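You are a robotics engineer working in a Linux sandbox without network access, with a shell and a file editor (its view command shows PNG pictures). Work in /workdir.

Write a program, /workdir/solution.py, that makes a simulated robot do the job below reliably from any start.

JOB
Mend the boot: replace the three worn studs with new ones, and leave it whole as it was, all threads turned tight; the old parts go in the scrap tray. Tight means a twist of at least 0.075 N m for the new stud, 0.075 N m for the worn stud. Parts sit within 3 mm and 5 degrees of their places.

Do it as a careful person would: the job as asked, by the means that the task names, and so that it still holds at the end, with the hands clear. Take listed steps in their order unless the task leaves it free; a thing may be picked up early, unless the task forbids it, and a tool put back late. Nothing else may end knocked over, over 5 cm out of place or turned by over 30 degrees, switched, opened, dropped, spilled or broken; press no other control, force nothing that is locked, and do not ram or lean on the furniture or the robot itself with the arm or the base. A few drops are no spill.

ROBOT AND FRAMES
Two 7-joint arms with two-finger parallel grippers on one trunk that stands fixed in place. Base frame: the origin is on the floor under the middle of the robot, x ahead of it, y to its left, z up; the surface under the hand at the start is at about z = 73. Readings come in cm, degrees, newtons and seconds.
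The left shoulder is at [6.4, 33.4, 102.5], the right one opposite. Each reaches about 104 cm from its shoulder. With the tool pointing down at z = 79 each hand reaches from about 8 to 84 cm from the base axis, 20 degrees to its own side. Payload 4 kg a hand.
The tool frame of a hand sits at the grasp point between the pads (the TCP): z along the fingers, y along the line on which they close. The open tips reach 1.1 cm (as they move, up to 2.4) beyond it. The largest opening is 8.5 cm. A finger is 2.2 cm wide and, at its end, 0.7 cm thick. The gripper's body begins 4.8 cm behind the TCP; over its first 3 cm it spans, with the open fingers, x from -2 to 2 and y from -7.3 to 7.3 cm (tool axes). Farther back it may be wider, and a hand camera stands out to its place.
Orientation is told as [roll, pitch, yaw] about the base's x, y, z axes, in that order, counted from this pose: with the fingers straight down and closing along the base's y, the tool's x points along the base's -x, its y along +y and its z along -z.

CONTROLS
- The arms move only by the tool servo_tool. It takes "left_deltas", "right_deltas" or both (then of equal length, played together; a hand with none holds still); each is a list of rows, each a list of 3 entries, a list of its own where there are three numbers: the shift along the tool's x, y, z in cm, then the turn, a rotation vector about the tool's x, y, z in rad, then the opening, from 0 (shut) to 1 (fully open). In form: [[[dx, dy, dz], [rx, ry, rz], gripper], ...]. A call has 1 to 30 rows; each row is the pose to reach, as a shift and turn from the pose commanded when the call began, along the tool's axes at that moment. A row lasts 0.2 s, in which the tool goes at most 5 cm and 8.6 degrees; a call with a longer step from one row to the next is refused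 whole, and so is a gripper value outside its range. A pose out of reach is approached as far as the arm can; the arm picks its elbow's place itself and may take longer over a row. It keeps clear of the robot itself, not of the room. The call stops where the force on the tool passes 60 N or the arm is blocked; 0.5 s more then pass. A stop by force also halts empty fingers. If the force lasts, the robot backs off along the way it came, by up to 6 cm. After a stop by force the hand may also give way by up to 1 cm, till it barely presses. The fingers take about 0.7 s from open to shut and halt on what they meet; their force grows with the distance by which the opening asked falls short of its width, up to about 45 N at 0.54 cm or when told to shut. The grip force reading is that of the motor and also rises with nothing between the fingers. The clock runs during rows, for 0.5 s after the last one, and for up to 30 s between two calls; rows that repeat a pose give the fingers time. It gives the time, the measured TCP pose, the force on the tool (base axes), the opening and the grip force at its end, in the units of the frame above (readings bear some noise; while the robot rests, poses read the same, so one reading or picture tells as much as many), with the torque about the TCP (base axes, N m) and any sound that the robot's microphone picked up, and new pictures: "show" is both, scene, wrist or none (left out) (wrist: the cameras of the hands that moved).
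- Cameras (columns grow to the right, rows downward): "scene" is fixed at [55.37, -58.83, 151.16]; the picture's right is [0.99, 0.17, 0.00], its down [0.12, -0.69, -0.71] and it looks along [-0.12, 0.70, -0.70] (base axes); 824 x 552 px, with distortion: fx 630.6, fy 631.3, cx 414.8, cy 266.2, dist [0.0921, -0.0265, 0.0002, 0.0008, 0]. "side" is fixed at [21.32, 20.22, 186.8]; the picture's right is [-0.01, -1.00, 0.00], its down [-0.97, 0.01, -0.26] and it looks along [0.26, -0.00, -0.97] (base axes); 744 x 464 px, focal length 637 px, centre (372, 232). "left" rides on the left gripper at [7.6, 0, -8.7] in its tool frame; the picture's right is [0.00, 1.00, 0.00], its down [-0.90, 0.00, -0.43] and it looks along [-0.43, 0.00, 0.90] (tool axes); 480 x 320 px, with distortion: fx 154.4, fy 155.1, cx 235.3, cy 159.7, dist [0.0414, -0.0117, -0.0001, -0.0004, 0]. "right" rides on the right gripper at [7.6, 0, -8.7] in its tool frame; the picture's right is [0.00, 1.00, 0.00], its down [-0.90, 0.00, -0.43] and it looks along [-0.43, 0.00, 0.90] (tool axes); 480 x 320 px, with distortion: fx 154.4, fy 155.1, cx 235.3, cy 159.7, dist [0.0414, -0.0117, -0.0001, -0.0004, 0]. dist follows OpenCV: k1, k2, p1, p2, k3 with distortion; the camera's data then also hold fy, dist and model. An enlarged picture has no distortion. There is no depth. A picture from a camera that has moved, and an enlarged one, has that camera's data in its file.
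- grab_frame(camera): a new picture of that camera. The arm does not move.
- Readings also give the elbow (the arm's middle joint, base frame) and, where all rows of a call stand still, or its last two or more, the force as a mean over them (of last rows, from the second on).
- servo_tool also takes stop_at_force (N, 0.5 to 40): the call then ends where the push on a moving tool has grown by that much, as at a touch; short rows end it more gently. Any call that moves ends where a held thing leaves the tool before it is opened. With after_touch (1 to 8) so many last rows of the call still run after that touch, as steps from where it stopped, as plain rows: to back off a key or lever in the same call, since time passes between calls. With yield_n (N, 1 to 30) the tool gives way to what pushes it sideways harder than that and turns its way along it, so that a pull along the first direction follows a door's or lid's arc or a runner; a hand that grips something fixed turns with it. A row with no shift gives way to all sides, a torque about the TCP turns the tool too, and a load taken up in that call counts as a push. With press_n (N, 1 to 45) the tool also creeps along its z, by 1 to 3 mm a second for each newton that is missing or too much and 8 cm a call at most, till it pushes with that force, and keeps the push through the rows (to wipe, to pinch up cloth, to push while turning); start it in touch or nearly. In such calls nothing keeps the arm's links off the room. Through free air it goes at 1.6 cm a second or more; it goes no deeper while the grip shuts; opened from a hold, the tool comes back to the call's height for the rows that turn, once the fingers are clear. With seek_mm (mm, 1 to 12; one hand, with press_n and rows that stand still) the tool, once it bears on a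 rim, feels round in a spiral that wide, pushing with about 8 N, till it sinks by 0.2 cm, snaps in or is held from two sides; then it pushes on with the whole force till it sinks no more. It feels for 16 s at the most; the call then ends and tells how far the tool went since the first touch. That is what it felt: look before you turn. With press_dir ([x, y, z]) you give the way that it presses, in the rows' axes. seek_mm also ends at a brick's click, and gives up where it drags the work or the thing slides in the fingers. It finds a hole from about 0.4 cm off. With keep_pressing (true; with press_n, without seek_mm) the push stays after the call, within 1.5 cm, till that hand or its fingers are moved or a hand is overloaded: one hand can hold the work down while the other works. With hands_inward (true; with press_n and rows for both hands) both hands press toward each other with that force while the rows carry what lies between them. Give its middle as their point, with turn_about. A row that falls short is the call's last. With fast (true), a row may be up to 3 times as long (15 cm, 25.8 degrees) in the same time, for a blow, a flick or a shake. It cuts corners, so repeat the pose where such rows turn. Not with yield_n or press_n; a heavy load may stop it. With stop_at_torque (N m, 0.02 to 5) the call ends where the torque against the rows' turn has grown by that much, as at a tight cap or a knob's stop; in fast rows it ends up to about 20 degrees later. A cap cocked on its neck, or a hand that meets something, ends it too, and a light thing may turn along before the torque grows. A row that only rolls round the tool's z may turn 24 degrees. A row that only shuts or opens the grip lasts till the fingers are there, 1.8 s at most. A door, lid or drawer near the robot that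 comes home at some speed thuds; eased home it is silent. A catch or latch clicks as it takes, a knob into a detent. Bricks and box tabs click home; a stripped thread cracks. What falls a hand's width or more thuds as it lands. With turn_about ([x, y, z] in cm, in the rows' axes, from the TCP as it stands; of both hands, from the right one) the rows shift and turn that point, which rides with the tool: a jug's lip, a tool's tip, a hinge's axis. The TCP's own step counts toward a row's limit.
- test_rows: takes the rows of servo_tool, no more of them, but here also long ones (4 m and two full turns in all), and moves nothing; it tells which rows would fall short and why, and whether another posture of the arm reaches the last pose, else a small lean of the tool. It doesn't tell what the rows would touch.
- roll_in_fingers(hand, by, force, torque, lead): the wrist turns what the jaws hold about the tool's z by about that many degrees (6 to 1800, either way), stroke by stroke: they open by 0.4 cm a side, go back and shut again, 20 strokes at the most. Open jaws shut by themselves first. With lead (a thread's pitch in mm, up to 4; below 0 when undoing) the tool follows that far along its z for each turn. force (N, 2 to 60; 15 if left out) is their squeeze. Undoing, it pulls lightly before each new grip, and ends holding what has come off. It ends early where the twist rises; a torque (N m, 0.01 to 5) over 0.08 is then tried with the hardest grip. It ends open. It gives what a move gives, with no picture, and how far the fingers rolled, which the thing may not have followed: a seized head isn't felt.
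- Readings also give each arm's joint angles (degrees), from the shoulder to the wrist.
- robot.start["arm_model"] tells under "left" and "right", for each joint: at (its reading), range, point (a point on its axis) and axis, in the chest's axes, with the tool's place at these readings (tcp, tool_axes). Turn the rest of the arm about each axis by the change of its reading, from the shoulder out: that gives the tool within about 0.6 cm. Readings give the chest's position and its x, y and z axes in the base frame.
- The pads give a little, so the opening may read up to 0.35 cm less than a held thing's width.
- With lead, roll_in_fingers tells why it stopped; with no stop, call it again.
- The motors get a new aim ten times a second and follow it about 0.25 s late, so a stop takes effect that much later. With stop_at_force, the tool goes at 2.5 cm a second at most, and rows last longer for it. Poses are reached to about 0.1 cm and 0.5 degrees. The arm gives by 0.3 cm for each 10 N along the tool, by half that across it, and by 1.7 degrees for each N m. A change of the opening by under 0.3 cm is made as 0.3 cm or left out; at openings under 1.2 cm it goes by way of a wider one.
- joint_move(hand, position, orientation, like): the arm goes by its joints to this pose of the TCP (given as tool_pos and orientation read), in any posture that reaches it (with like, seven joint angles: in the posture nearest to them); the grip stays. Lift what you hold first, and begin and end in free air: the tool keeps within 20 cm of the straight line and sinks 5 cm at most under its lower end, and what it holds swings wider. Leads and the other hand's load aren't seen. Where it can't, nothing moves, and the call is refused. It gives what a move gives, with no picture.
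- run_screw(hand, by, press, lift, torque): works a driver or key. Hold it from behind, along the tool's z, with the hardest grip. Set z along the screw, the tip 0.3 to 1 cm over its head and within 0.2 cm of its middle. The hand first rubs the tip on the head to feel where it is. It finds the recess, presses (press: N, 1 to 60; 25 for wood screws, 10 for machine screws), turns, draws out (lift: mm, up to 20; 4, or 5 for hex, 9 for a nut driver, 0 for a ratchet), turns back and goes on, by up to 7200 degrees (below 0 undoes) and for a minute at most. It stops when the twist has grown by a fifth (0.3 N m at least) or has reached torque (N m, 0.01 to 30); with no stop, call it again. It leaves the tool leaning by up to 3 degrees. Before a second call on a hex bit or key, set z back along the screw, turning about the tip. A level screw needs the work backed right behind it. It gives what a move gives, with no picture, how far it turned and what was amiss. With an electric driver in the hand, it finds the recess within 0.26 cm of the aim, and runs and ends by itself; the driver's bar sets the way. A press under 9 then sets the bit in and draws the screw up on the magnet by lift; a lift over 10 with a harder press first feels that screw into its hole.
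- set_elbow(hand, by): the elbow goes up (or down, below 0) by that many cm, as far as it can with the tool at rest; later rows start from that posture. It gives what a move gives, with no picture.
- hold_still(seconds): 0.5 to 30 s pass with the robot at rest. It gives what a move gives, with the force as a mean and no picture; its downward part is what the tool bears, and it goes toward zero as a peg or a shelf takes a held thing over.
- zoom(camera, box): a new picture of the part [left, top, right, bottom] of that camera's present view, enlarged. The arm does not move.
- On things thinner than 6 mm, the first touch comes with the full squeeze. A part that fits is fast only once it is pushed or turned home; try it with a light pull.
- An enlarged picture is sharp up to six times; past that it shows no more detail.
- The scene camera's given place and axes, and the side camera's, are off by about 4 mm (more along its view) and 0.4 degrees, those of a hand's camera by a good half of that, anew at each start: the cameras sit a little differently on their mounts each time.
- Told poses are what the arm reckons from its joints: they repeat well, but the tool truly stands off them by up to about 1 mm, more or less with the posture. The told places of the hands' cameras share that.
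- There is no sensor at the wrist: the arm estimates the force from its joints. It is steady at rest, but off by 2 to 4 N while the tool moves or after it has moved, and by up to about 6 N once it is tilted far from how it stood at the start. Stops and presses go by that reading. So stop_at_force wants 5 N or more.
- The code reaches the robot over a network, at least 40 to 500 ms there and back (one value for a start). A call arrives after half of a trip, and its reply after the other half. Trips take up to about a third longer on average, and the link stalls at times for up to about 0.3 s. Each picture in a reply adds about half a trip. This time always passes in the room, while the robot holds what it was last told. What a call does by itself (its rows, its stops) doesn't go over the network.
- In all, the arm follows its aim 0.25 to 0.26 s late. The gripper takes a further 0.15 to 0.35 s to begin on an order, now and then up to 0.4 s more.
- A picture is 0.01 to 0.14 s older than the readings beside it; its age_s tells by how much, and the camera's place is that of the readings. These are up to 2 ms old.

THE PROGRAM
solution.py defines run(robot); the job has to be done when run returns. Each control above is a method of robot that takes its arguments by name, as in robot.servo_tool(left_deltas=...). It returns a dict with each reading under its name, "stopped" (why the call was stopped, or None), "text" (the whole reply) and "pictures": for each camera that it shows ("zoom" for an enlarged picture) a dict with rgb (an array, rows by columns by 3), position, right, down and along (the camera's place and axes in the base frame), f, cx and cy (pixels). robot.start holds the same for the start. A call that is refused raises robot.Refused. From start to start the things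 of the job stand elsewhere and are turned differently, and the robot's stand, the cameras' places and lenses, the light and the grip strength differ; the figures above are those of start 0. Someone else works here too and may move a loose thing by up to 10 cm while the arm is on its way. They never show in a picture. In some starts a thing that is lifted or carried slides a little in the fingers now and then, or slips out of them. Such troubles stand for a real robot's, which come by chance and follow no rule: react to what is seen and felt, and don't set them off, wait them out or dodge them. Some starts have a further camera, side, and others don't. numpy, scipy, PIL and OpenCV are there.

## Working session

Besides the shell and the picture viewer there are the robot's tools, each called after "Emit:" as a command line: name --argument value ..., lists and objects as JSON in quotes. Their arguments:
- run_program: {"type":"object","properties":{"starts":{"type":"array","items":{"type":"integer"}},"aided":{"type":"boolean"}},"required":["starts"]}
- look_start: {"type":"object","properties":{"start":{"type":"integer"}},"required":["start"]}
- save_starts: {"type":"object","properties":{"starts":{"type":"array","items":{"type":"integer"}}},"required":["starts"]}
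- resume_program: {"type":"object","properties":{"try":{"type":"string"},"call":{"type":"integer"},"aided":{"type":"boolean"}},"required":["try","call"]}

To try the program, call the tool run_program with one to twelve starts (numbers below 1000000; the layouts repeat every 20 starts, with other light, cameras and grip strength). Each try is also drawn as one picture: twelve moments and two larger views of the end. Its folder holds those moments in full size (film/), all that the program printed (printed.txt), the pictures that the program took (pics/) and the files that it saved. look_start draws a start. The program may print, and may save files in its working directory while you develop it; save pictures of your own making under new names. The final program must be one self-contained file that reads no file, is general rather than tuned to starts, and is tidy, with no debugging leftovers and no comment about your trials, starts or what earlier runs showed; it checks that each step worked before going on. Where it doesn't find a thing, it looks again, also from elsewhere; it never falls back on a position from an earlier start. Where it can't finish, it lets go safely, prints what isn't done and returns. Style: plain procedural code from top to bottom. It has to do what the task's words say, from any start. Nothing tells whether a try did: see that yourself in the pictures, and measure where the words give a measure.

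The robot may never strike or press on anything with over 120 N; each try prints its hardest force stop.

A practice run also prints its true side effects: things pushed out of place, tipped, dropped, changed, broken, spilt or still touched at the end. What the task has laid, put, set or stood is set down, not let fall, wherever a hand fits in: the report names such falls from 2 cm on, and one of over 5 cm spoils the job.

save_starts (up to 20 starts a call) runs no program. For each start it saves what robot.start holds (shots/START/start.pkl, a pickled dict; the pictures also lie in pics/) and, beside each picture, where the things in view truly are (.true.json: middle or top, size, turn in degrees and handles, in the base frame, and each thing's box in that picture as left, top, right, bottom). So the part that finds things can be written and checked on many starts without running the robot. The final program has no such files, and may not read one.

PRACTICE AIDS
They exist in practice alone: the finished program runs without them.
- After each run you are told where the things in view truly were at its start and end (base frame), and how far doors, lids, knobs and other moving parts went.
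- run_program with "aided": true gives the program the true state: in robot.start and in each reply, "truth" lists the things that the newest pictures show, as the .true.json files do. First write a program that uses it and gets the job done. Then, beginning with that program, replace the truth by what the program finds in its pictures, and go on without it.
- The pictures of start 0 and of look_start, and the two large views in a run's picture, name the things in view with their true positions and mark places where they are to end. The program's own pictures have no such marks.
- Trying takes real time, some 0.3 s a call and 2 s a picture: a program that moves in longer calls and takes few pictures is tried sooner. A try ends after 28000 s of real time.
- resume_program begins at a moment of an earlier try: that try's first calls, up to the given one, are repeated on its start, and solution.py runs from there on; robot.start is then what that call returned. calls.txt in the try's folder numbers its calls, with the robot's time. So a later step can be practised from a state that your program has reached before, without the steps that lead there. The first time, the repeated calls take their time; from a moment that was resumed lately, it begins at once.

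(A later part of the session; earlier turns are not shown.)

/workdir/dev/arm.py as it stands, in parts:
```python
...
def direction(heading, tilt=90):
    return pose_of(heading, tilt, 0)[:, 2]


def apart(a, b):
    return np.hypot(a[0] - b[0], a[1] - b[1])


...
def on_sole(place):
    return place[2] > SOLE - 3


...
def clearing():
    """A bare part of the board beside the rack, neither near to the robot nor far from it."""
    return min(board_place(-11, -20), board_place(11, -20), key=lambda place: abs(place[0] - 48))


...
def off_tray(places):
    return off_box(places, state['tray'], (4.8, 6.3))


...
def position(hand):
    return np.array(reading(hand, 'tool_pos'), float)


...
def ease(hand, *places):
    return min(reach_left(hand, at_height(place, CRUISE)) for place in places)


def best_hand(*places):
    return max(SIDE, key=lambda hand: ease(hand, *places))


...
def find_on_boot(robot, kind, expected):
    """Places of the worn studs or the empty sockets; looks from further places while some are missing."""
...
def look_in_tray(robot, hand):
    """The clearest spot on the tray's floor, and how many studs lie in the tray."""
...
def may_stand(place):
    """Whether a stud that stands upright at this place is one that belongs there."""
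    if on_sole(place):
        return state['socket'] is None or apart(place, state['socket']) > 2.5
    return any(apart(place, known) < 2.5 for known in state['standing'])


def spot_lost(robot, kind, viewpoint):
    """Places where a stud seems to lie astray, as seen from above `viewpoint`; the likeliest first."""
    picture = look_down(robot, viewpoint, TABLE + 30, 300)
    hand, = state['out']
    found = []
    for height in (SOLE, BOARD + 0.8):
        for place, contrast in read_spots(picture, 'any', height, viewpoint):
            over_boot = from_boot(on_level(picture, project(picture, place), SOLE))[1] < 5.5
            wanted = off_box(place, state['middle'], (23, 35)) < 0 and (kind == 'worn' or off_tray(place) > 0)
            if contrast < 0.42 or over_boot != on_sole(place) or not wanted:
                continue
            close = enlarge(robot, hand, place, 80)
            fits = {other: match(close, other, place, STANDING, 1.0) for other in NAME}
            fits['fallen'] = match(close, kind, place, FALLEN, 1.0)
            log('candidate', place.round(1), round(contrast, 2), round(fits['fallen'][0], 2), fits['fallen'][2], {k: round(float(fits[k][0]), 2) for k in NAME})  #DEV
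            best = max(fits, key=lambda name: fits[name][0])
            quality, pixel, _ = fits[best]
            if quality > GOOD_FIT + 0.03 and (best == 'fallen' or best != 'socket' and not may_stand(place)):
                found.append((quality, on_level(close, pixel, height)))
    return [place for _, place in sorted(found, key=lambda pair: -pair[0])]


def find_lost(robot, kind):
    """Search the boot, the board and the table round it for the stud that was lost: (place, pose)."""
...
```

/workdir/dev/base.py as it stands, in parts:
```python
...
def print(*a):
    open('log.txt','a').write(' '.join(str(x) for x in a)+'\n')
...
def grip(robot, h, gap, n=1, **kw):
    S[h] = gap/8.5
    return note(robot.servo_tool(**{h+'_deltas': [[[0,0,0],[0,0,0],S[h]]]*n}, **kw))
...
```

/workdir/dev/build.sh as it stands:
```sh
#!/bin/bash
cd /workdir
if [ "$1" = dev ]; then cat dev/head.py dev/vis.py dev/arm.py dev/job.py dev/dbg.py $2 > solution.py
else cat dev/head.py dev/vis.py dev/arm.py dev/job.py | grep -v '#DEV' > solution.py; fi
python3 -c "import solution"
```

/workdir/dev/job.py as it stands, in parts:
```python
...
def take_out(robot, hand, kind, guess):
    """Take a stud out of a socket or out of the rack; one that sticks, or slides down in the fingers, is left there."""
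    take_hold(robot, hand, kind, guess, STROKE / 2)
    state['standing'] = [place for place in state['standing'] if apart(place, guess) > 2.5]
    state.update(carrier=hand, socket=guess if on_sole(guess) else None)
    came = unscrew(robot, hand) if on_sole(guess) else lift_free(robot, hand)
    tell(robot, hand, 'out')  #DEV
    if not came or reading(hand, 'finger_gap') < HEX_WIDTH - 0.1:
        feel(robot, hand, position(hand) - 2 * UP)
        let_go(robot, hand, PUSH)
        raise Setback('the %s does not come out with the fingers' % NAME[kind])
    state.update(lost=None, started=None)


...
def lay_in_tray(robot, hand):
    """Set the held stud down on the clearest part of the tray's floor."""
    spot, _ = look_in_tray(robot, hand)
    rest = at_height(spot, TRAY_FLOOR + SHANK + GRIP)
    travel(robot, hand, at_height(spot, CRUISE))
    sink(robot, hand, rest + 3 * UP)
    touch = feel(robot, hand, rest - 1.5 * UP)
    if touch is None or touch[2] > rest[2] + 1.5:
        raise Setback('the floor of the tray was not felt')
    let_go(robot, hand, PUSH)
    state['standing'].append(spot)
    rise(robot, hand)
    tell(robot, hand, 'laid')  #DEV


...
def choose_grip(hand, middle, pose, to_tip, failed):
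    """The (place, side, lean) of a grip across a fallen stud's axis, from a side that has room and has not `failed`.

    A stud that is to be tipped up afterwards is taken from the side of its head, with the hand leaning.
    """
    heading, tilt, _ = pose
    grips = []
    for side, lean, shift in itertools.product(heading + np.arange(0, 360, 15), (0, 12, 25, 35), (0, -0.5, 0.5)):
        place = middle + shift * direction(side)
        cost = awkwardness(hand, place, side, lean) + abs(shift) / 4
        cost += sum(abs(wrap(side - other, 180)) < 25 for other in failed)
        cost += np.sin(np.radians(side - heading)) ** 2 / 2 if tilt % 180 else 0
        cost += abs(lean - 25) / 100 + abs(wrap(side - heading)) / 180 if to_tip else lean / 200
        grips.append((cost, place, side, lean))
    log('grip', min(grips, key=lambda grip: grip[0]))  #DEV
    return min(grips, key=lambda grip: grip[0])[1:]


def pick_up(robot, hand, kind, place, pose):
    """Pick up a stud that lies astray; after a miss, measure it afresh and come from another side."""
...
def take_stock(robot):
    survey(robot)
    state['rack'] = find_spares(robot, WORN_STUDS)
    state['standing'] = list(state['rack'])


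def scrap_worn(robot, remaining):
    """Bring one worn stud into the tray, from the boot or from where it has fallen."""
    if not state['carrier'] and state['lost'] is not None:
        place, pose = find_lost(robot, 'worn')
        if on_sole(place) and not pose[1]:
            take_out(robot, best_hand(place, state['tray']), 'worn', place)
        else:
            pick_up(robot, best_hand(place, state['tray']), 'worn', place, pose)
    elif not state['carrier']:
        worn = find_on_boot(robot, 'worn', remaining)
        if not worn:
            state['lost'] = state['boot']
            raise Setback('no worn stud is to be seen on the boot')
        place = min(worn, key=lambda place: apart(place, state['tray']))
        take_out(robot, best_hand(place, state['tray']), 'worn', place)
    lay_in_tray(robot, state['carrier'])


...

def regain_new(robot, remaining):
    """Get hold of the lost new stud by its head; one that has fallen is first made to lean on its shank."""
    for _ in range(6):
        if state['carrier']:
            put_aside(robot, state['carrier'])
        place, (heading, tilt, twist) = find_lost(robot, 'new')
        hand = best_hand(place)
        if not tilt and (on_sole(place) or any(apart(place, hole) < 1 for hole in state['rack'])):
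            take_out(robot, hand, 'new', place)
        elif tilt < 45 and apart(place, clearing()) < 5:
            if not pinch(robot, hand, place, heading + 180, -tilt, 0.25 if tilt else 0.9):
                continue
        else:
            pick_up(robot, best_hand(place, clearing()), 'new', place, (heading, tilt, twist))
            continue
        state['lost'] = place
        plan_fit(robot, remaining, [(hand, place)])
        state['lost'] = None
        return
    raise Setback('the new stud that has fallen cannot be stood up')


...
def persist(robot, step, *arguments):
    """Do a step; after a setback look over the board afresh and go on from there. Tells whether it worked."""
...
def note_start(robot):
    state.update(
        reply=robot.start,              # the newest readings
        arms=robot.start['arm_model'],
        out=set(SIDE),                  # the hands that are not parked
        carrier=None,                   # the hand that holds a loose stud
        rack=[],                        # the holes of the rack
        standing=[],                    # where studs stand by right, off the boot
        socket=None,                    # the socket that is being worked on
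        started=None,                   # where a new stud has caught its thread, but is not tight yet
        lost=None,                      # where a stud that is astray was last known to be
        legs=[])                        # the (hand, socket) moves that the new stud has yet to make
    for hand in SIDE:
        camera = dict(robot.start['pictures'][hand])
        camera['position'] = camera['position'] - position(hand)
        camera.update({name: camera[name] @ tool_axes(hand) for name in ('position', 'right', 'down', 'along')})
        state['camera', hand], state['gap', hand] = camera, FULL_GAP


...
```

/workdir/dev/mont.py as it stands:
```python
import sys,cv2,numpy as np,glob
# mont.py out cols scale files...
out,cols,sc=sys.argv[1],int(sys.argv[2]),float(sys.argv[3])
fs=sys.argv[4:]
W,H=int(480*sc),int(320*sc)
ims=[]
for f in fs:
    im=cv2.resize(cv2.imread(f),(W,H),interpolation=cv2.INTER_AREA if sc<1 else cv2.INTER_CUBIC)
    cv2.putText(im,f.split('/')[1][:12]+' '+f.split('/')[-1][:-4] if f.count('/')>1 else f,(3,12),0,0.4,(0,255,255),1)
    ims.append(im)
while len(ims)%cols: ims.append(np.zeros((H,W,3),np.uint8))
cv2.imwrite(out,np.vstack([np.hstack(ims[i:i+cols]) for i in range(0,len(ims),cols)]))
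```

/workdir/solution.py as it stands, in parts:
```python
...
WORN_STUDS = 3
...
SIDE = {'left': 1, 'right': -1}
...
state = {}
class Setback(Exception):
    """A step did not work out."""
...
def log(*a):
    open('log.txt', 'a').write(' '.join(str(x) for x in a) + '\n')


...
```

```bash
cd /workdir; sed -n 66,79p runs/018_start1/log.txt | cut -c1-170; grep -n 'zoom\|grab' runs/018_start1/calls.txt | awk '$2>150 && $2<200'; ls runs/018_start1/pics | awk -F_ '$1>60 && $1<100' | grep png | tr '\n' ' '; echo; grep -n 'zoom\|grab' runs/018_start10/calls.txt | awk '$2>345 && $2<390'
```

```text
  156.6 l cross_to<cross [32.17, 14.31, 93.23] [0.0, -0.1, 179.9] F [-0.2, -0.4, 1.1] M -0.12 gap 0.0 33.2 J [29, 10, -6, 118, 1, 51, -36] E 29  
  159.1 l spin<face [32.18, 14.35, 93.27] [0.2, 0.2, 56.2] F [-0.1, -1.2, 1.3] M -0.08 gap 0.0 32.7 J [-21, 38, -86, 116, 41, 67, 40] E 43  
  163.8 l spin<locate [32.17, 14.29, 93.25] [-0.1, -0.3, -124.0] F [0.5, -1.2, 1.1] M 0.04 gap 0.0 33.8 J [71, 12, 43, 119, -11, 52, -78] E 24  
located worn [36.25 11.5  74.24] 0.74 0.73 [180.  31.  19.] [182.  31.  15.] 1.7
grip (np.float64(0.7363935522182696), array([35.61544754, 11.36918495, 74.49880179]), np.float64(195.0), 35)
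  167.2 l cross_to<cross [30.95, 10.08, 93.16] [-0.2, 0.2, -123.8] F [-0.5, 1.0, 1.2] M 0.09 gap 0.0 33.0 J [76, 14, 41, 116, -11, 53, -85] E 22  
  171.0 l spin<face [31.02, 10.15, 93.12] [0.0, 0.1, 15.1] F [0.1, -0.7, 1.8] M -0.03 gap 0.0 33.2 J [-11, 49, -93, 114, 50, 77, 65] E 40  
  172.4 l set_gap<pinch [31.01, 10.15, 93.13] [0.0, 0.0, 15.1] F [0.3, -0.6, 2.0] M -0.03 gap 3.01 0.1 J [-11, 49, -93, 114, 50, 77, 65] E 40  
  177.9 l sink<pinch [30.92, 10.16, 81.44] [0.1, -35.1, 15.1] F [0.5, -0.5, 1.3] M 0.05 gap 3.01 0.1 J [34, 50, -58, 135, 84, 77, 8] E 15  
  182.4 l feel<pinch [33.6, 10.78, 77.47] [0.0, -35.1, 15.1] F [0.1, -0.9, 1.3] M 0.21 gap 3.01 0.0 J [32, 56, -52, 135, 93, 76, 6] E 14 STOP stopped in row 20 (left hand
  183.5 l feel<pinch [33.64, 10.74, 77.45] [-0.2, -35.1, 15.1] F [-3.7, -1.4, 5.1] M 0.13 gap 3.01 0.2 J [32, 56, -52, 135, 94, 76, 6] E 14  
touch 195.0 35 [ 0.   -0.1  -1.21]
  185.5 l back_off<pinch [33.59, 10.86, 77.55] [0.0, -35.1, 15.1] F [0.6, -1.0, 0.2] M 0.19 gap 0.0 33.5 J [32, 56, -52, 135, 93, 76, 6] E 14  
TRUTH pinched [('worn', [36.3, 11.5, 74.9], -126.0, 31), ('foot', [41.7, -0.8, 80.3], -89.0, 0)]
64:64 151.1 s zoom
65:65 152.5 s zoom
66:66 153.9 s zoom
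69:69 159.2 s zoom
71:71 163.9 s zoom
79:79 185.6 s grab_frame
85:85 193.3 s zoom
87:87 198.4 s zoom
064_left.png 069_scene.png 073_zoom.png 076_zoom.png 077_zoom.png 078_zoom.png 079_zoom.png 080_zoom.png 082_zoom.png 083_zoom.png 084_zoom.png 085_zoom.png 087_zoom.png 088_zoom.png 089_zoom.png 093_zoom.png 095_zoom.png 
173:173 350.5 s zoom
175:175 355.8 s zoom
183:183 377.9 s grab_frame
189:189 387.0 s zoom
```

```bash
cd /workdir; ls runs/018_start1/pics/*left.png runs/018_start10/pics/*right.png | tr '\n' ' '; python3 dev/mont.py /tmp/m.png 2 1.2 runs/018_start1/pics/095_zoom.png $(ls runs/018_start1/pics/1*_left.png | head -1) $(ls runs/018_start10/pics/2*_right.png | head -2 | tail -1) $(ls runs/018_start10/pics/2*_right.png | head -3 | tail -1)
```

```text
runs/018_start1/pics/000_left.png runs/018_start1/pics/036_left.png runs/018_start1/pics/064_left.png runs/018_start1/pics/105_left.png runs/018_start1/pics/124_left.png runs/018_start1/pics/142_left.png runs/018_start1/pics/178_left.png runs/018_start1/pics/196_left.png runs/018_start1/pics/212_left.png runs/018_start1/pics/288_left.png runs/018_start1/pics/291_left.png runs/018_start1/pics/306_left.png runs/018_start1/pics/309_left.png runs/018_start1/pics/312_left.png runs/018_start1/pics/332_left.png runs/018_start10/pics/000_right.png runs/018_start10/pics/166_right.png runs/018_start10/pics/168_right.png runs/018_start10/pics/220_right.png runs/018_start10/pics/265_right.png runs/018_start10/pics/283_right.png runs/018_start10/pics/300_right.png 
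```

View /tmp/m.png

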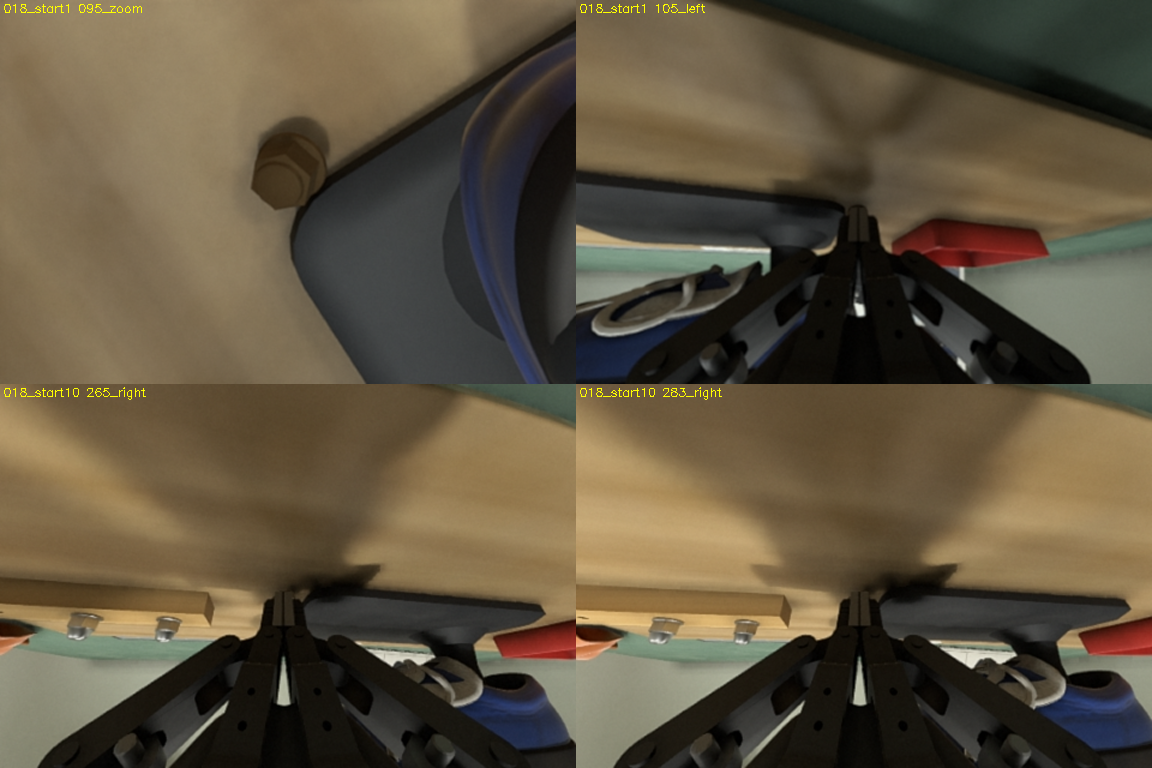

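```bash
cd /workdir; python3 - <<'E'
def sub(path, pairs):
    s=open(path).read()
    for a,b in pairs:
        assert s.count(a)==1,(path,a,s.count(a))
        s=s.replace(a,b)
    open(path,'w').write(s)
def cut(path, start, end, new):
    s=open(path).read()
    a=s.index(start); b=s.index(end) if end else len(s)
    open(path,'w').write(s[:a]+new+s[b:])
cut('dev/job.py','def scrap_worn','def regain_new','''def scrapped(robot):
    return look_in_tray(robot, best_hand(state['tray']))[1]


def scrap_worn(robot, remaining):
    """Bring one worn stud into the tray, from the boot or from where it has fallen."""
    if not state['carrier'] and state['lost'] is not None:
        if scrapped(robot) > WORN_STUDS - remaining:
            return
        place, pose = find_lost(robot, 'worn')
        if on_sole(place) and not pose[1]:
            take_out(robot, best_hand(place, state['tray']), 'worn', place)
        else:
            pick_up(robot, best_hand(place, state['tray']), 'worn', place, pose)
    elif not state['carrier']:
        worn = find_on_boot(robot, 'worn', remaining)
        if not worn:
            state['lost'] = state['boot']
            raise Setback('no worn stud is to be seen on the boot')
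        place = min(worn, key=lambda place: apart(place, state['tray']))
        take_out(robot, best_hand(place, state['tray']), 'worn', place)
    lay_in_tray(robot, state['carrier'])


def check_tray(robot):
    """See that all worn studs lie in the tray, and fetch one that does not."""
    state['lost'] = state['tray']
    scrap_worn(robot, 1)
    if scrapped(robot) < WORN_STUDS:
        raise Setback('a worn stud is missing from the tray')


def plan_fit(robot, remaining, sources):
    """Choose one of the (hand, stud) `sources`, and its (hand, socket) legs to the socket farthest from the rack.

    Where no hand reaches both the stud and that socket, the stud changes hands in another socket.
    """
    def worth(plan):
        (first, stud), legs = plan
        stops = [stud] + [socket for _, socket in legs]
        return min(ease(hand, stops[i], stops[i + 1]) for i, (hand, _) in enumerate(legs)), ease(first, stud)

    sockets = find_on_boot(robot, 'socket', remaining)
    if not sockets:
        raise Setback('no empty socket is to be seen')
    goal, *others = sorted(sockets, key=lambda socket: -apart(socket, sources[0][1]))
    plans = [(source, [(source[0], goal)]) for source in sources]
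    if max(map(worth, plans))[0] < 1.5:
        plans += [(source, [(source[0], via), (taker, goal)])
                  for source in sources for via in others for taker in SIDE if taker != source[0]]
    source, state['legs'] = max(plans, key=worth)
    log('plan', source[1].round(1), [(h, s.round(1).tolist()) for h, s in state['legs']], worth((source, state['legs'])))  #DEV
    return source


''')
sub('dev/job.py',[
("    state['standing'].append(spot)\n",""),
("""    goal, *others = sorted(sockets, key=lambda socket: -apart(socket, sources[0][1]))
""","""    goal, *others = sorted(sockets, key=lambda socket: -apart(socket, clearing()))
"""),
("""    log('grip', min(grips, key=lambda grip: grip[0]))  #DEV
    return min(grips, key=lambda grip: grip[0])[1:]
""","""    cost, *grip = min(grips, key=lambda grip: grip[0])
    log('grip', round(cost, 2), grip)  #DEV
    if cost > 3:
        raise Setback('the hand has no room at the stud that has fallen')
    return grip
"""),
("state['standing'] = [place for place in state['standing'] if apart(place, guess) > 2.5]","state['spares'] = [place for place in state['spares'] if apart(place, guess) > 2.5]"),
("state['standing'] = list(state['rack'])","state['spares'] = list(state['rack'])"),
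("        standing=[],                    # where studs stand by right, off the boot\n","        spares=[],                      # those of them that still hold their stud\n"),
])
sub('dev/arm.py',[
("state['standing']","state['spares']"),
("(kind == 'worn' or off_tray(place) > 0)","off_tray(place) > 0"),
])
E
cat > dev/x_off.py <<'E'


def run(robot):
    """one worn + one new, the new one set down off the socket"""
    note_start(robot)
    state['cap'] = 900
    seed = int(abs(position('left')[0]) * 1000 + abs(position('right')[1]) * 100)
    rng = np.random.default_rng(seed)
    g = globals()
    g['TRIES'] = 2
    take_stock(robot)
    persist(robot, scrap_worn, 3)
    state['offset'] = rng.choice([.15, .25, .3, .4, .5]) * direction(rng.uniform(0, 360))
    print('offset', state['offset'].round(2))
    real_spares = g['find_spares']
    g['find_spares'] = lambda robot, n: real_spares(robot, 3)
    persist(robot, fit_new, 1)
E
dev/build.sh dev dev/x_off.py; grep -n standing solution.py | cut -c1-100
```

```text
703:# ---------------------------------------------------------------- handling a standing stud
706:    """Grip a standing stud by its flats, just above the flange.
```

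Emit:
run_program --starts '[0,1,2,3,5,6,9,10]' --aided true

```text
start 0: the program ran to its end; ended at 322 s after 131 calls; force stops 0; side effects: none; picture: runs/019_start0/film.png
truly, at the start (base frame, cm): new stud middle [50.3, -10.9, 76.5], turned -90.0 degrees; new stud middle [53.9, 19.5, 87.1], turned -90.0 degrees; new stud middle [48.8, 6.3, 87.1], turned -90.0 degrees; new stud middle [50.3, -16.4, 76.5], turned -90.0 degrees; new stud middle [50.3, -21.9, 76.5], turned -90.0 degrees; new stud middle [54.0, 1.1, 87.1], turned -90.0 degrees; worn stud middle [49.7, 19.5, 86.8], turned -90.0 degrees; worn stud middle [54.6, 6.9, 86.8], turned -90.0 degrees; worn stud middle [49.2, 0.3, 86.8], turned -90.0 degrees; scrap top [51.3, 35.1, 74.5], turned -90.0 degrees; scrap tray middle [51.3, 35.1, 75.5], turned -90.0 degrees; football boot middle [51.8, 9.1, 80.3], turned -90.0 degrees; boot stud leaflet middle [79.5, 43.0, 86.3], turned -89.0 degrees; boot studs job board middle [51.3, 9.1, 74.4], turned -90.0 degrees
truly, at the end (base frame, cm): new stud middle [49.8, 19.6, 87.1], turned 152.0 degrees; new stud middle [54.0, 19.6, 87.1], turned -90.0 degrees; new stud middle [48.8, 6.4, 87.1], turned -90.0 degrees; new stud middle [50.3, -16.4, 76.5], turned -90.0 degrees; new stud middle [50.3, -21.9, 76.5], turned -90.0 degrees; new stud middle [54.0, 1.2, 87.1], turned -90.0 degrees; worn stud middle [51.3, 33.5, 75.3], turned -149.0 degrees; worn stud middle [54.6, 7.0, 86.8], turned -90.0 degrees; worn stud middle [49.2, 0.4, 86.8], turned -90.0 degrees; scrap top [51.3, 35.2, 74.5], turned -90.0 degrees; football boot middle [51.8, 9.2, 80.3], turned -90.0 degrees; boot studs job board middle [51.3, 9.1, 74.4], turned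 -90.0 degrees; scrap tray middle [51.3, 35.2, 75.5], turned -90.0 degrees; boot stud leaflet middle [79.5, 43.0, 86.3], turned -89.0 degrees
offset [-0.09  0.12  0.  ]

start 1: the program ran to its end; ended at 325 s after 135 calls; force stops 0; side effects: none; picture: runs/019_start1/film.png
truly, at the start (base frame, cm): new stud middle [40.3, -20.9, 76.5], turned -90.0 degrees; new stud middle [43.9, 9.5, 87.1], turned -90.0 degrees; new stud middle [38.8, -3.7, 87.1], turned -90.0 degrees; new stud middle [40.3, -26.4, 76.5], turned -90.0 degrees; new stud middle [40.3, -31.9, 76.5], turned -90.0 degrees; new stud middle [44.0, -8.9, 87.1], turned -90.0 degrees; worn stud middle [39.7, 9.5, 86.8], turned -90.0 degrees; worn stud middle [44.6, -3.1, 86.8], turned -90.0 degrees; worn stud middle [39.2, -9.7, 86.8], turned -90.0 degrees; scrap top [41.3, 25.1, 74.5], turned -90.0 degrees; football boot middle [41.8, -0.9, 80.3], turned -90.0 degrees; boot studs job board middle [41.3, -0.9, 74.4], turned -90.0 degrees; scrap tray middle [41.3, 25.1, 75.5], turned -90.0 degrees; boot stud leaflet middle [74.6, 25.0, 86.3], turned -74.0 degrees; duster middle [58.3, -55.0, 74.7], its own corners [[65.1, -64.9, 73.1], [56.6, -63.3, 75.2], [51.7, -43.5, 73.1], [65.6, -56.9, 74.9]], 33% lying open
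truly, at the end (base frame, cm): new stud middle [40.3, -20.9, 76.5], turned -90.0 degrees; new stud middle [43.6, 9.6, 87.1], turned -89.0 degrees; new stud middle [38.7, -3.7, 87.1], turned -89.0 degrees; new stud middle [40.3, -26.4, 76.5], turned -90.0 degrees; new stud middle [39.4, 9.5, 87.1], turned -154.0 degrees; new stud middle [44.0, -8.8, 87.1], turned -89.0 degrees; worn stud middle [41.1, 23.2, 75.3], turned 153.0 degrees; worn stud middle [44.5, -3.0, 86.8], turned -89.0 degrees; worn stud middle [39.2, -9.7, 86.8], turned -89.0 degrees; scrap top [41.3, 25.2, 74.5], turned -90.0 degrees; football boot middle [41.7, -0.8, 80.3], turned -89.0 degrees; boot studs job board middle [41.3, -0.9, 74.4], turned -90.0 degrees; scrap tray middle [41.3, 25.2, 75.5], turned -90.0 degrees; boot stud leaflet middle [74.6, 25.0, 86.3], turned -74.0 degrees
offset [-0.1  -0.28  0.  ]

start 2: the program ran to its end; ended at 308 s after 134 calls; force stops 0; side effects: none; picture: runs/019_start2/film.png
truly, at the start (base frame, cm): new stud middle [40.3, -15.9, 76.5], turned -90.0 degrees; new stud middle [43.9, 14.5, 87.1], turned -90.0 degrees; new stud middle [38.8, 1.3, 87.1], turned -90.0 degrees; new stud middle [40.3, -21.4, 76.5], turned -90.0 degrees; new stud middle [40.3, -26.9, 76.5], turned -90.0 degrees; new stud middle [44.0, -3.9, 87.1], turned -90.0 degrees; worn stud middle [39.7, 14.5, 86.8], turned -90.0 degrees; worn stud middle [44.6, 1.9, 86.8], turned -90.0 degrees; worn stud middle [39.2, -4.7, 86.8], turned -90.0 degrees; scrap top [41.3, 30.1, 74.5], turned -90.0 degrees; football boot middle [41.8, 4.1, 80.3], turned -90.0 degrees; boot studs job board middle [41.3, 4.1, 74.4], turned -90.0 degrees; scrap tray middle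 [41.3, 30.1, 75.5], turned -90.0 degrees
truly, at the end (base frame, cm): new stud middle [40.3, -15.9, 76.5], turned -90.0 degrees; new stud middle [43.7, 14.6, 87.1], turned -89.0 degrees; new stud middle [38.8, 1.3, 87.1], turned -89.0 degrees; new stud middle [40.3, -21.4, 76.5], turned -90.0 degrees; new stud middle [39.5, 14.5, 87.1], turned -156.0 degrees; new stud middle [44.0, -3.8, 87.1], turned -89.0 degrees; worn stud middle [41.4, 28.1, 75.3], turned -148.0 degrees; worn stud middle [44.6, 2.0, 86.8], turned -89.0 degrees; worn stud middle [39.2, -4.7, 86.8], turned -89.0 degrees; scrap top [41.3, 30.1, 74.5], turned -90.0 degrees; football boot middle [41.8, 4.2, 80.3], turned -89.0 degrees; boot studs job board middle [41.3, 4.1, 74.4], turned -90.0 degrees; scrap tray middle [41.3, 30.1, 75.5], turned -90.0 degrees; boot stud leaflet middle [75.8, 26.3, 86.3], turned -98.0 degrees
offset [ 0.23 -0.1   0.  ]

start 3: the program ran to its end; ended at 391 s after 147 calls; force stops 0; side effects: none; picture: runs/019_start3/film.png
truly, at the start (base frame, cm): new stud middle [50.3, -15.9, 76.5], turned -90.0 degrees; new stud middle [53.9, 14.5, 87.1], turned -90.0 degrees; new stud middle [48.8, 1.3, 87.1], turned -90.0 degrees; new stud middle [50.3, -21.4, 76.5], turned -90.0 degrees; new stud middle [50.3, -26.9, 76.5], turned -90.0 degrees; new stud middle [54.0, -3.9, 87.1], turned -90.0 degrees; worn stud middle [49.7, 14.5, 86.8], turned -90.0 degrees; worn stud middle [54.6, 1.9, 86.8], turned -90.0 degrees; worn stud middle [49.2, -4.7, 86.8], turned -90.0 degrees; scrap top [51.3, 30.1, 74.5], turned -90.0 degrees; football boot middle [51.8, 4.1, 80.3], turned -90.0 degrees; boot studs job board middle [51.3, 4.1, 74.4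], turned -90.0 degrees
truly, at the end (base frame, cm): new stud middle [50.3, -15.9, 76.5], turned -90.0 degrees; new stud middle [53.8, 14.9, 87.1], turned -90.0 degrees; new stud middle [48.7, 1.6, 87.1], turned -90.0 degrees; new stud middle [50.3, -21.4, 76.5], turned -90.0 degrees; new stud middle [49.6, 14.8, 87.1], turned 174.0 degrees; new stud middle [54.0, -3.5, 87.1], turned -90.0 degrees; worn stud middle [51.2, 28.6, 75.3], turned 152.0 degrees; worn stud middle [54.5, 2.3, 86.8], turned -90.0 degrees; worn stud middle [49.2, -4.4, 86.8], turned -90.0 degrees; scrap top [51.3, 30.1, 74.5], turned -90.0 degrees; football boot middle [51.7, 4.4, 80.3], turned -90.0 degrees; boot studs job board middle [51.3, 4.1, 74.4], turned -90.0 degrees; scrap tray middle [51.3, 30.1, 75.5], turned -90.0 degrees; boot stud leaflet middle [87.8, 22.3, 86.3], turned -73.0 degrees
offset [ 0.05 -0.25  0.  ]

start 5: the program ran to its end; ended at 409 s after 154 calls; force stops 0; side effects: none; picture: runs/019_start5/film.png
truly, at the start (base frame, cm): new stud middle [55.3, -20.9, 76.5], turned -90.0 degrees; new stud middle [58.9, 9.5, 87.1], turned -90.0 degrees; new stud middle [53.8, -3.7, 87.1], turned -90.0 degrees; new stud middle [55.3, -26.4, 76.5], turned -90.0 degrees; new stud middle [55.3, -31.9, 76.5], turned -90.0 degrees; new stud middle [59.0, -8.9, 87.1], turned -90.0 degrees; worn stud middle [54.7, 9.5, 86.8], turned -90.0 degrees; worn stud middle [59.6, -3.1, 86.8], turned -90.0 degrees; worn stud middle [54.2, -9.7, 86.8], turned -90.0 degrees; scrap top [56.3, 25.1, 74.5], turned -90.0 degrees; football boot middle [56.8, -0.9, 80.3], turned -90.0 degrees; scrap tray middle [56.3, 25.1, 75.5], turned -90.0 degrees; boot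 studs job board middle [56.3, -0.9, 74.4], turned -90.0 degrees
truly, at the end (base frame, cm): new stud middle [55.3, -20.9, 76.5], turned -90.0 degrees; new stud middle [58.2, 9.7, 87.1], turned -88.0 degrees; new stud middle [53.6, -3.7, 87.1], turned -88.0 degrees; new stud middle [55.3, -26.4, 76.5], turned -90.0 degrees; new stud middle [54.0, 9.5, 87.1], turned 142.0 degrees; new stud middle [59.0, -8.7, 87.1], turned -88.0 degrees; worn stud middle [56.2, 23.5, 75.3], turned 151.0 degrees; worn stud middle [59.4, -2.9, 86.8], turned -88.0 degrees; worn stud middle [54.3, -9.7, 86.8], turned -88.0 degrees; scrap top [56.3, 25.1, 74.5], turned -90.0 degrees; football boot middle [56.5, -0.8, 80.3], turned -88.0 degrees; boot studs job board middle [56.3, -0.9, 74.4], turned -90.0 degrees; scrap tray middle [56.3, 25.1, 75.5], turned -90.0 degrees; boot stud leaflet middle [92.0, 19.7, 86.3], turned -69.0 degrees
offset [ 0.24 -0.44  0.  ]

start 6: the program ran to its end; ended at 355 s after 131 calls; force stops 0; side effects: none; picture: runs/019_start6/film.png
truly, at the start (base frame, cm): new stud middle [40.3, -25.9, 76.5], turned -90.0 degrees; new stud middle [43.9, 4.5, 87.1], turned -90.0 degrees; new stud middle [38.8, -8.7, 87.1], turned -90.0 degrees; new stud middle [40.3, -31.4, 76.5], turned -90.0 degrees; new stud middle [40.3, -36.9, 76.5], turned -90.0 degrees; new stud middle [44.0, -13.9, 87.1], turned -90.0 degrees; worn stud middle [39.7, 4.5, 86.8], turned -90.0 degrees; worn stud middle [44.6, -8.1, 86.8], turned -90.0 degrees; worn stud middle [39.2, -14.7, 86.8], turned -90.0 degrees; scrap top [41.3, 20.1, 74.5], turned -90.0 degrees; football boot middle [41.8, -5.9, 80.3], turned -90.0 degrees; scrap tray middle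 [41.3, 20.1, 75.5], turned -90.0 degrees; boot studs job board middle [41.3, -5.9, 74.4], turned -90.0 degrees
truly, at the end (base frame, cm): new stud middle [40.3, -25.9, 76.5], turned -90.0 degrees; new stud middle [43.9, 4.5, 87.1], turned -90.0 degrees; new stud middle [38.8, -8.7, 87.1], turned -90.0 degrees; new stud middle [39.7, 4.5, 87.1], turned -154.0 degrees; new stud middle [40.3, -36.9, 76.5], turned -90.0 degrees; new stud middle [44.0, -13.9, 87.1], turned -90.0 degrees; worn stud middle [41.2, 17.8, 75.3], turned 152.0 degrees; worn stud middle [44.6, -8.1, 86.8], turned -90.0 degrees; worn stud middle [39.2, -14.7, 86.8], turned -90.0 degrees; scrap top [41.3, 20.1, 74.5], turned -90.0 degrees; football boot middle [41.8, -5.9, 80.3], turned -90.0 degrees; boot studs job board middle [41.3, -5.9, 74.4], turned -90.0 degrees; scrap tray middle [41.3, 20.1, 75.5], turned -90.0 degrees
offset [ 0.01 -0.25  0.  ]

start 9: the program ran to its end; ended at 362 s after 148 calls; force stops 0; side effects: none; picture: runs/019_start9/film.png
truly, at the start (base frame, cm): new stud middle [45.3, -10.9, 76.5], turned -90.0 degrees; new stud middle [48.9, 19.5, 87.1], turned -90.0 degrees; new stud middle [43.8, 6.3, 87.1], turned -90.0 degrees; new stud middle [45.3, -16.4, 76.5], turned -90.0 degrees; new stud middle [45.3, -21.9, 76.5], turned -90.0 degrees; new stud middle [49.0, 1.1, 87.1], turned -90.0 degrees; worn stud middle [44.7, 19.5, 86.8], turned -90.0 degrees; worn stud middle [49.6, 6.9, 86.8], turned -90.0 degrees; worn stud middle [44.2, 0.3, 86.8], turned -90.0 degrees; scrap top [46.3, 35.1, 74.5], turned -90.0 degrees; football boot middle [46.8, 9.1, 80.3], turned -90.0 degrees; scrap tray middle [46.3, 35.1, 75.5], turned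 -90.0 degrees; boot studs job board middle [46.3, 9.1, 74.4], turned -90.0 degrees
truly, at the end (base frame, cm): new stud middle [45.1, 19.7, 87.1], turned 48.0 degrees; new stud middle [49.3, 19.6, 87.1], turned -91.0 degrees; new stud middle [43.9, 6.5, 87.1], turned -91.0 degrees; new stud middle [45.3, -16.4, 76.5], turned -90.0 degrees; new stud middle [45.3, -21.9, 76.5], turned -90.0 degrees; worn stud middle [46.5, 33.4, 75.3], turned -148.0 degrees; worn stud middle [49.7, 7.0, 86.8], turned -91.0 degrees; worn stud middle [44.2, 0.5, 86.8], turned -91.0 degrees; scrap top [46.3, 35.1, 74.5], turned -90.0 degrees; football boot middle [47.0, 9.2, 80.3], turned -91.0 degrees; boot studs job board middle [46.3, 9.1, 74.4], turned -90.0 degrees; scrap tray middle [46.3, 35.1, 75.5], turned -90.0 degrees; boot stud leaflet middle [79.6, 30.2, 86.3], turned -102.0 degrees
offset [ 0.18 -0.36  0.  ]

start 10: the program ran to its end; ended at 402 s after 162 calls; force stops 0; side effects: none; picture: runs/019_start10/film.png
truly, at the start (base frame, cm): new stud middle [55.3, -15.9, 76.5], turned -90.0 degrees; new stud middle [58.9, 14.5, 87.1], turned -90.0 degrees; new stud middle [53.8, 1.3, 87.1], turned -90.0 degrees; new stud middle [55.3, -21.4, 76.5], turned -90.0 degrees; new stud middle [55.3, -26.9, 76.5], turned -90.0 degrees; new stud middle [59.0, -3.9, 87.1], turned -90.0 degrees; worn stud middle [54.7, 14.5, 86.8], turned -90.0 degrees; worn stud middle [59.6, 1.9, 86.8], turned -90.0 degrees; worn stud middle [54.2, -4.7, 86.8], turned -90.0 degrees; scrap top [56.3, 30.1, 74.5], turned -90.0 degrees; football boot middle [56.8, 4.1, 80.3], turned -90.0 degrees; scrap tray middle [56.3, 30.1, 75.5], turned -90.0 degrees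; boot studs job board middle [56.3, 4.1, 74.4], turned -90.0 degrees
truly, at the end (base frame, cm): new stud middle [55.3, -15.9, 76.5], turned -90.0 degrees; new stud middle [58.8, 14.5, 87.1], turned -90.0 degrees; new stud middle [53.8, 1.3, 87.1], turned -90.0 degrees; new stud middle [55.3, -21.4, 76.5], turned -90.0 degrees; new stud middle [54.6, 14.5, 87.1], turned 152.0 degrees; new stud middle [59.0, -3.9, 87.1], turned -90.0 degrees; worn stud middle [56.4, 28.4, 75.3], turned -150.0 degrees; worn stud middle [59.6, 1.9, 86.8], turned -90.0 degrees; worn stud middle [54.2, -4.7, 86.8], turned -90.0 degrees; scrap top [56.3, 30.1, 74.5], turned -90.0 degrees; football boot middle [56.8, 4.1, 80.3], turned -90.0 degrees; boot studs job board middle [56.3, 4.1, 74.4], turned -90.0 degrees; scrap tray middle [56.3, 30.1, 75.5], turned -90.0 degrees; boot stud leaflet middle [91.5, 27.0, 86.3], turned -100.0 degrees
offset [-0.29  0.28  0.  ]
```

```bash
cd /workdir; grep -h 'screw_home' runs/019_start0/log.txt runs/019_start5/log.txt | grep -i 'roll\|twist' | cut -c1-420; grep -h 'screw_home' runs/017_*/log.txt | grep -i 'rolled' | sed 's/.* M \(\S*\) gap \(\S*\).*STOP/\1 \2 /' | cut -c1-150 | sed 's/^\S* \S* //' | sed 's/[0-9]\{2,\}/N/g' | sort | uniq -c
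```

```text
  308.7 l screw_home<fit_new [49.77, 19.6, 89.12] [0.2, -0.3, 149.7] F [0.6, -0.5, 0.2] M -0.12 gap 2.21 0.1 J [30, 30, 20, 97, -12, 54, 25] E 22 STOP the twist at the wrist rose to the torque asked for ['fingers rolled: 310.0', 'strokes: 4']
  320.5 l screw_home<fit_new [49.76, 19.61, 89.12] [0.1, -0.1, 149.9] F [-0.1, -0.8, 1.1] M -0.08 gap 2.21 0.1 J [30, 30, 19, 98, -12, 54, 24] E 22 STOP the twist at the wrist rose to the torque asked for ['fingers rolled: 1.0', 'strokes: 2']
  394.6 l screw_home<fit_new [53.94, 9.53, 89.06] [0.1, 0.0, 139.6] F [-0.6, 0.3, 0.4] M 0.06 gap 2.21 0.1 J [35, 38, 15, 81, -11, 61, 23] E 18 STOP the twist at the wrist rose to the torque asked for ['fingers rolled: 310.0', 'strokes: 4']
  406.6 l screw_home<fit_new [53.95, 9.51, 89.06] [0.1, 0.0, 140.0] F [-1.2, 0.3, 0.1] M 0.22 gap 2.21 0.0 J [34, 38, 15, 81, -11, 61, 22] E 18 STOP the twist at the wrist rose to the torque asked for ['fingers rolled: 1.0', 'strokes: 2']
      2  it turns too hard, or the strokes slip, at about 0.N N m ['fingers rolled: N.0', 'strokes: 3']
      9  the twist at the wrist rose to the torque asked for ['fingers rolled: 0.0', 'strokes: 2']
     21  the twist at the wrist rose to the torque asked for ['fingers rolled: 1.0', 'strokes: 2']
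      6  the twist at the wrist rose to the torque asked for ['fingers rolled: 2.0', 'strokes: 2']
      2  the twist at the wrist rose to the torque asked for ['fingers rolled: N.0', 'strokes: 2']
      1  the twist at the wrist rose to the torque asked for ['fingers rolled: N.0', 'strokes: 3']
     28  the twist at the wrist rose to the torque asked for ['fingers rolled: N.0', 'strokes: 4']
      3  the twist at the wrist rose to the torque asked for ['fingers rolled: N.0', 'strokes: 5']
      3  the twist at the wrist rose to the torque asked for ['fingers rolled: N.0', 'strokes: 6']
      1 N.2 l screw_home<fit_new [N.N, N.N, N.N] [0.5, -0.2, N.9] F [0.1, 0.3, -0.2] M 0.N gap 2.2 0.1 J [7, N, -N, N, N, N, N] E N  ['fing
      1 N.6 l screw_home<fit_new [N.N, 1.N, N.N] [-0.9, -0.5, N.1] F [-0.4, 1.1, -0.2] M 0.N gap 2.2 0.0 J [N, N, 3, N, -1, N, 8] E N  ['fing
```

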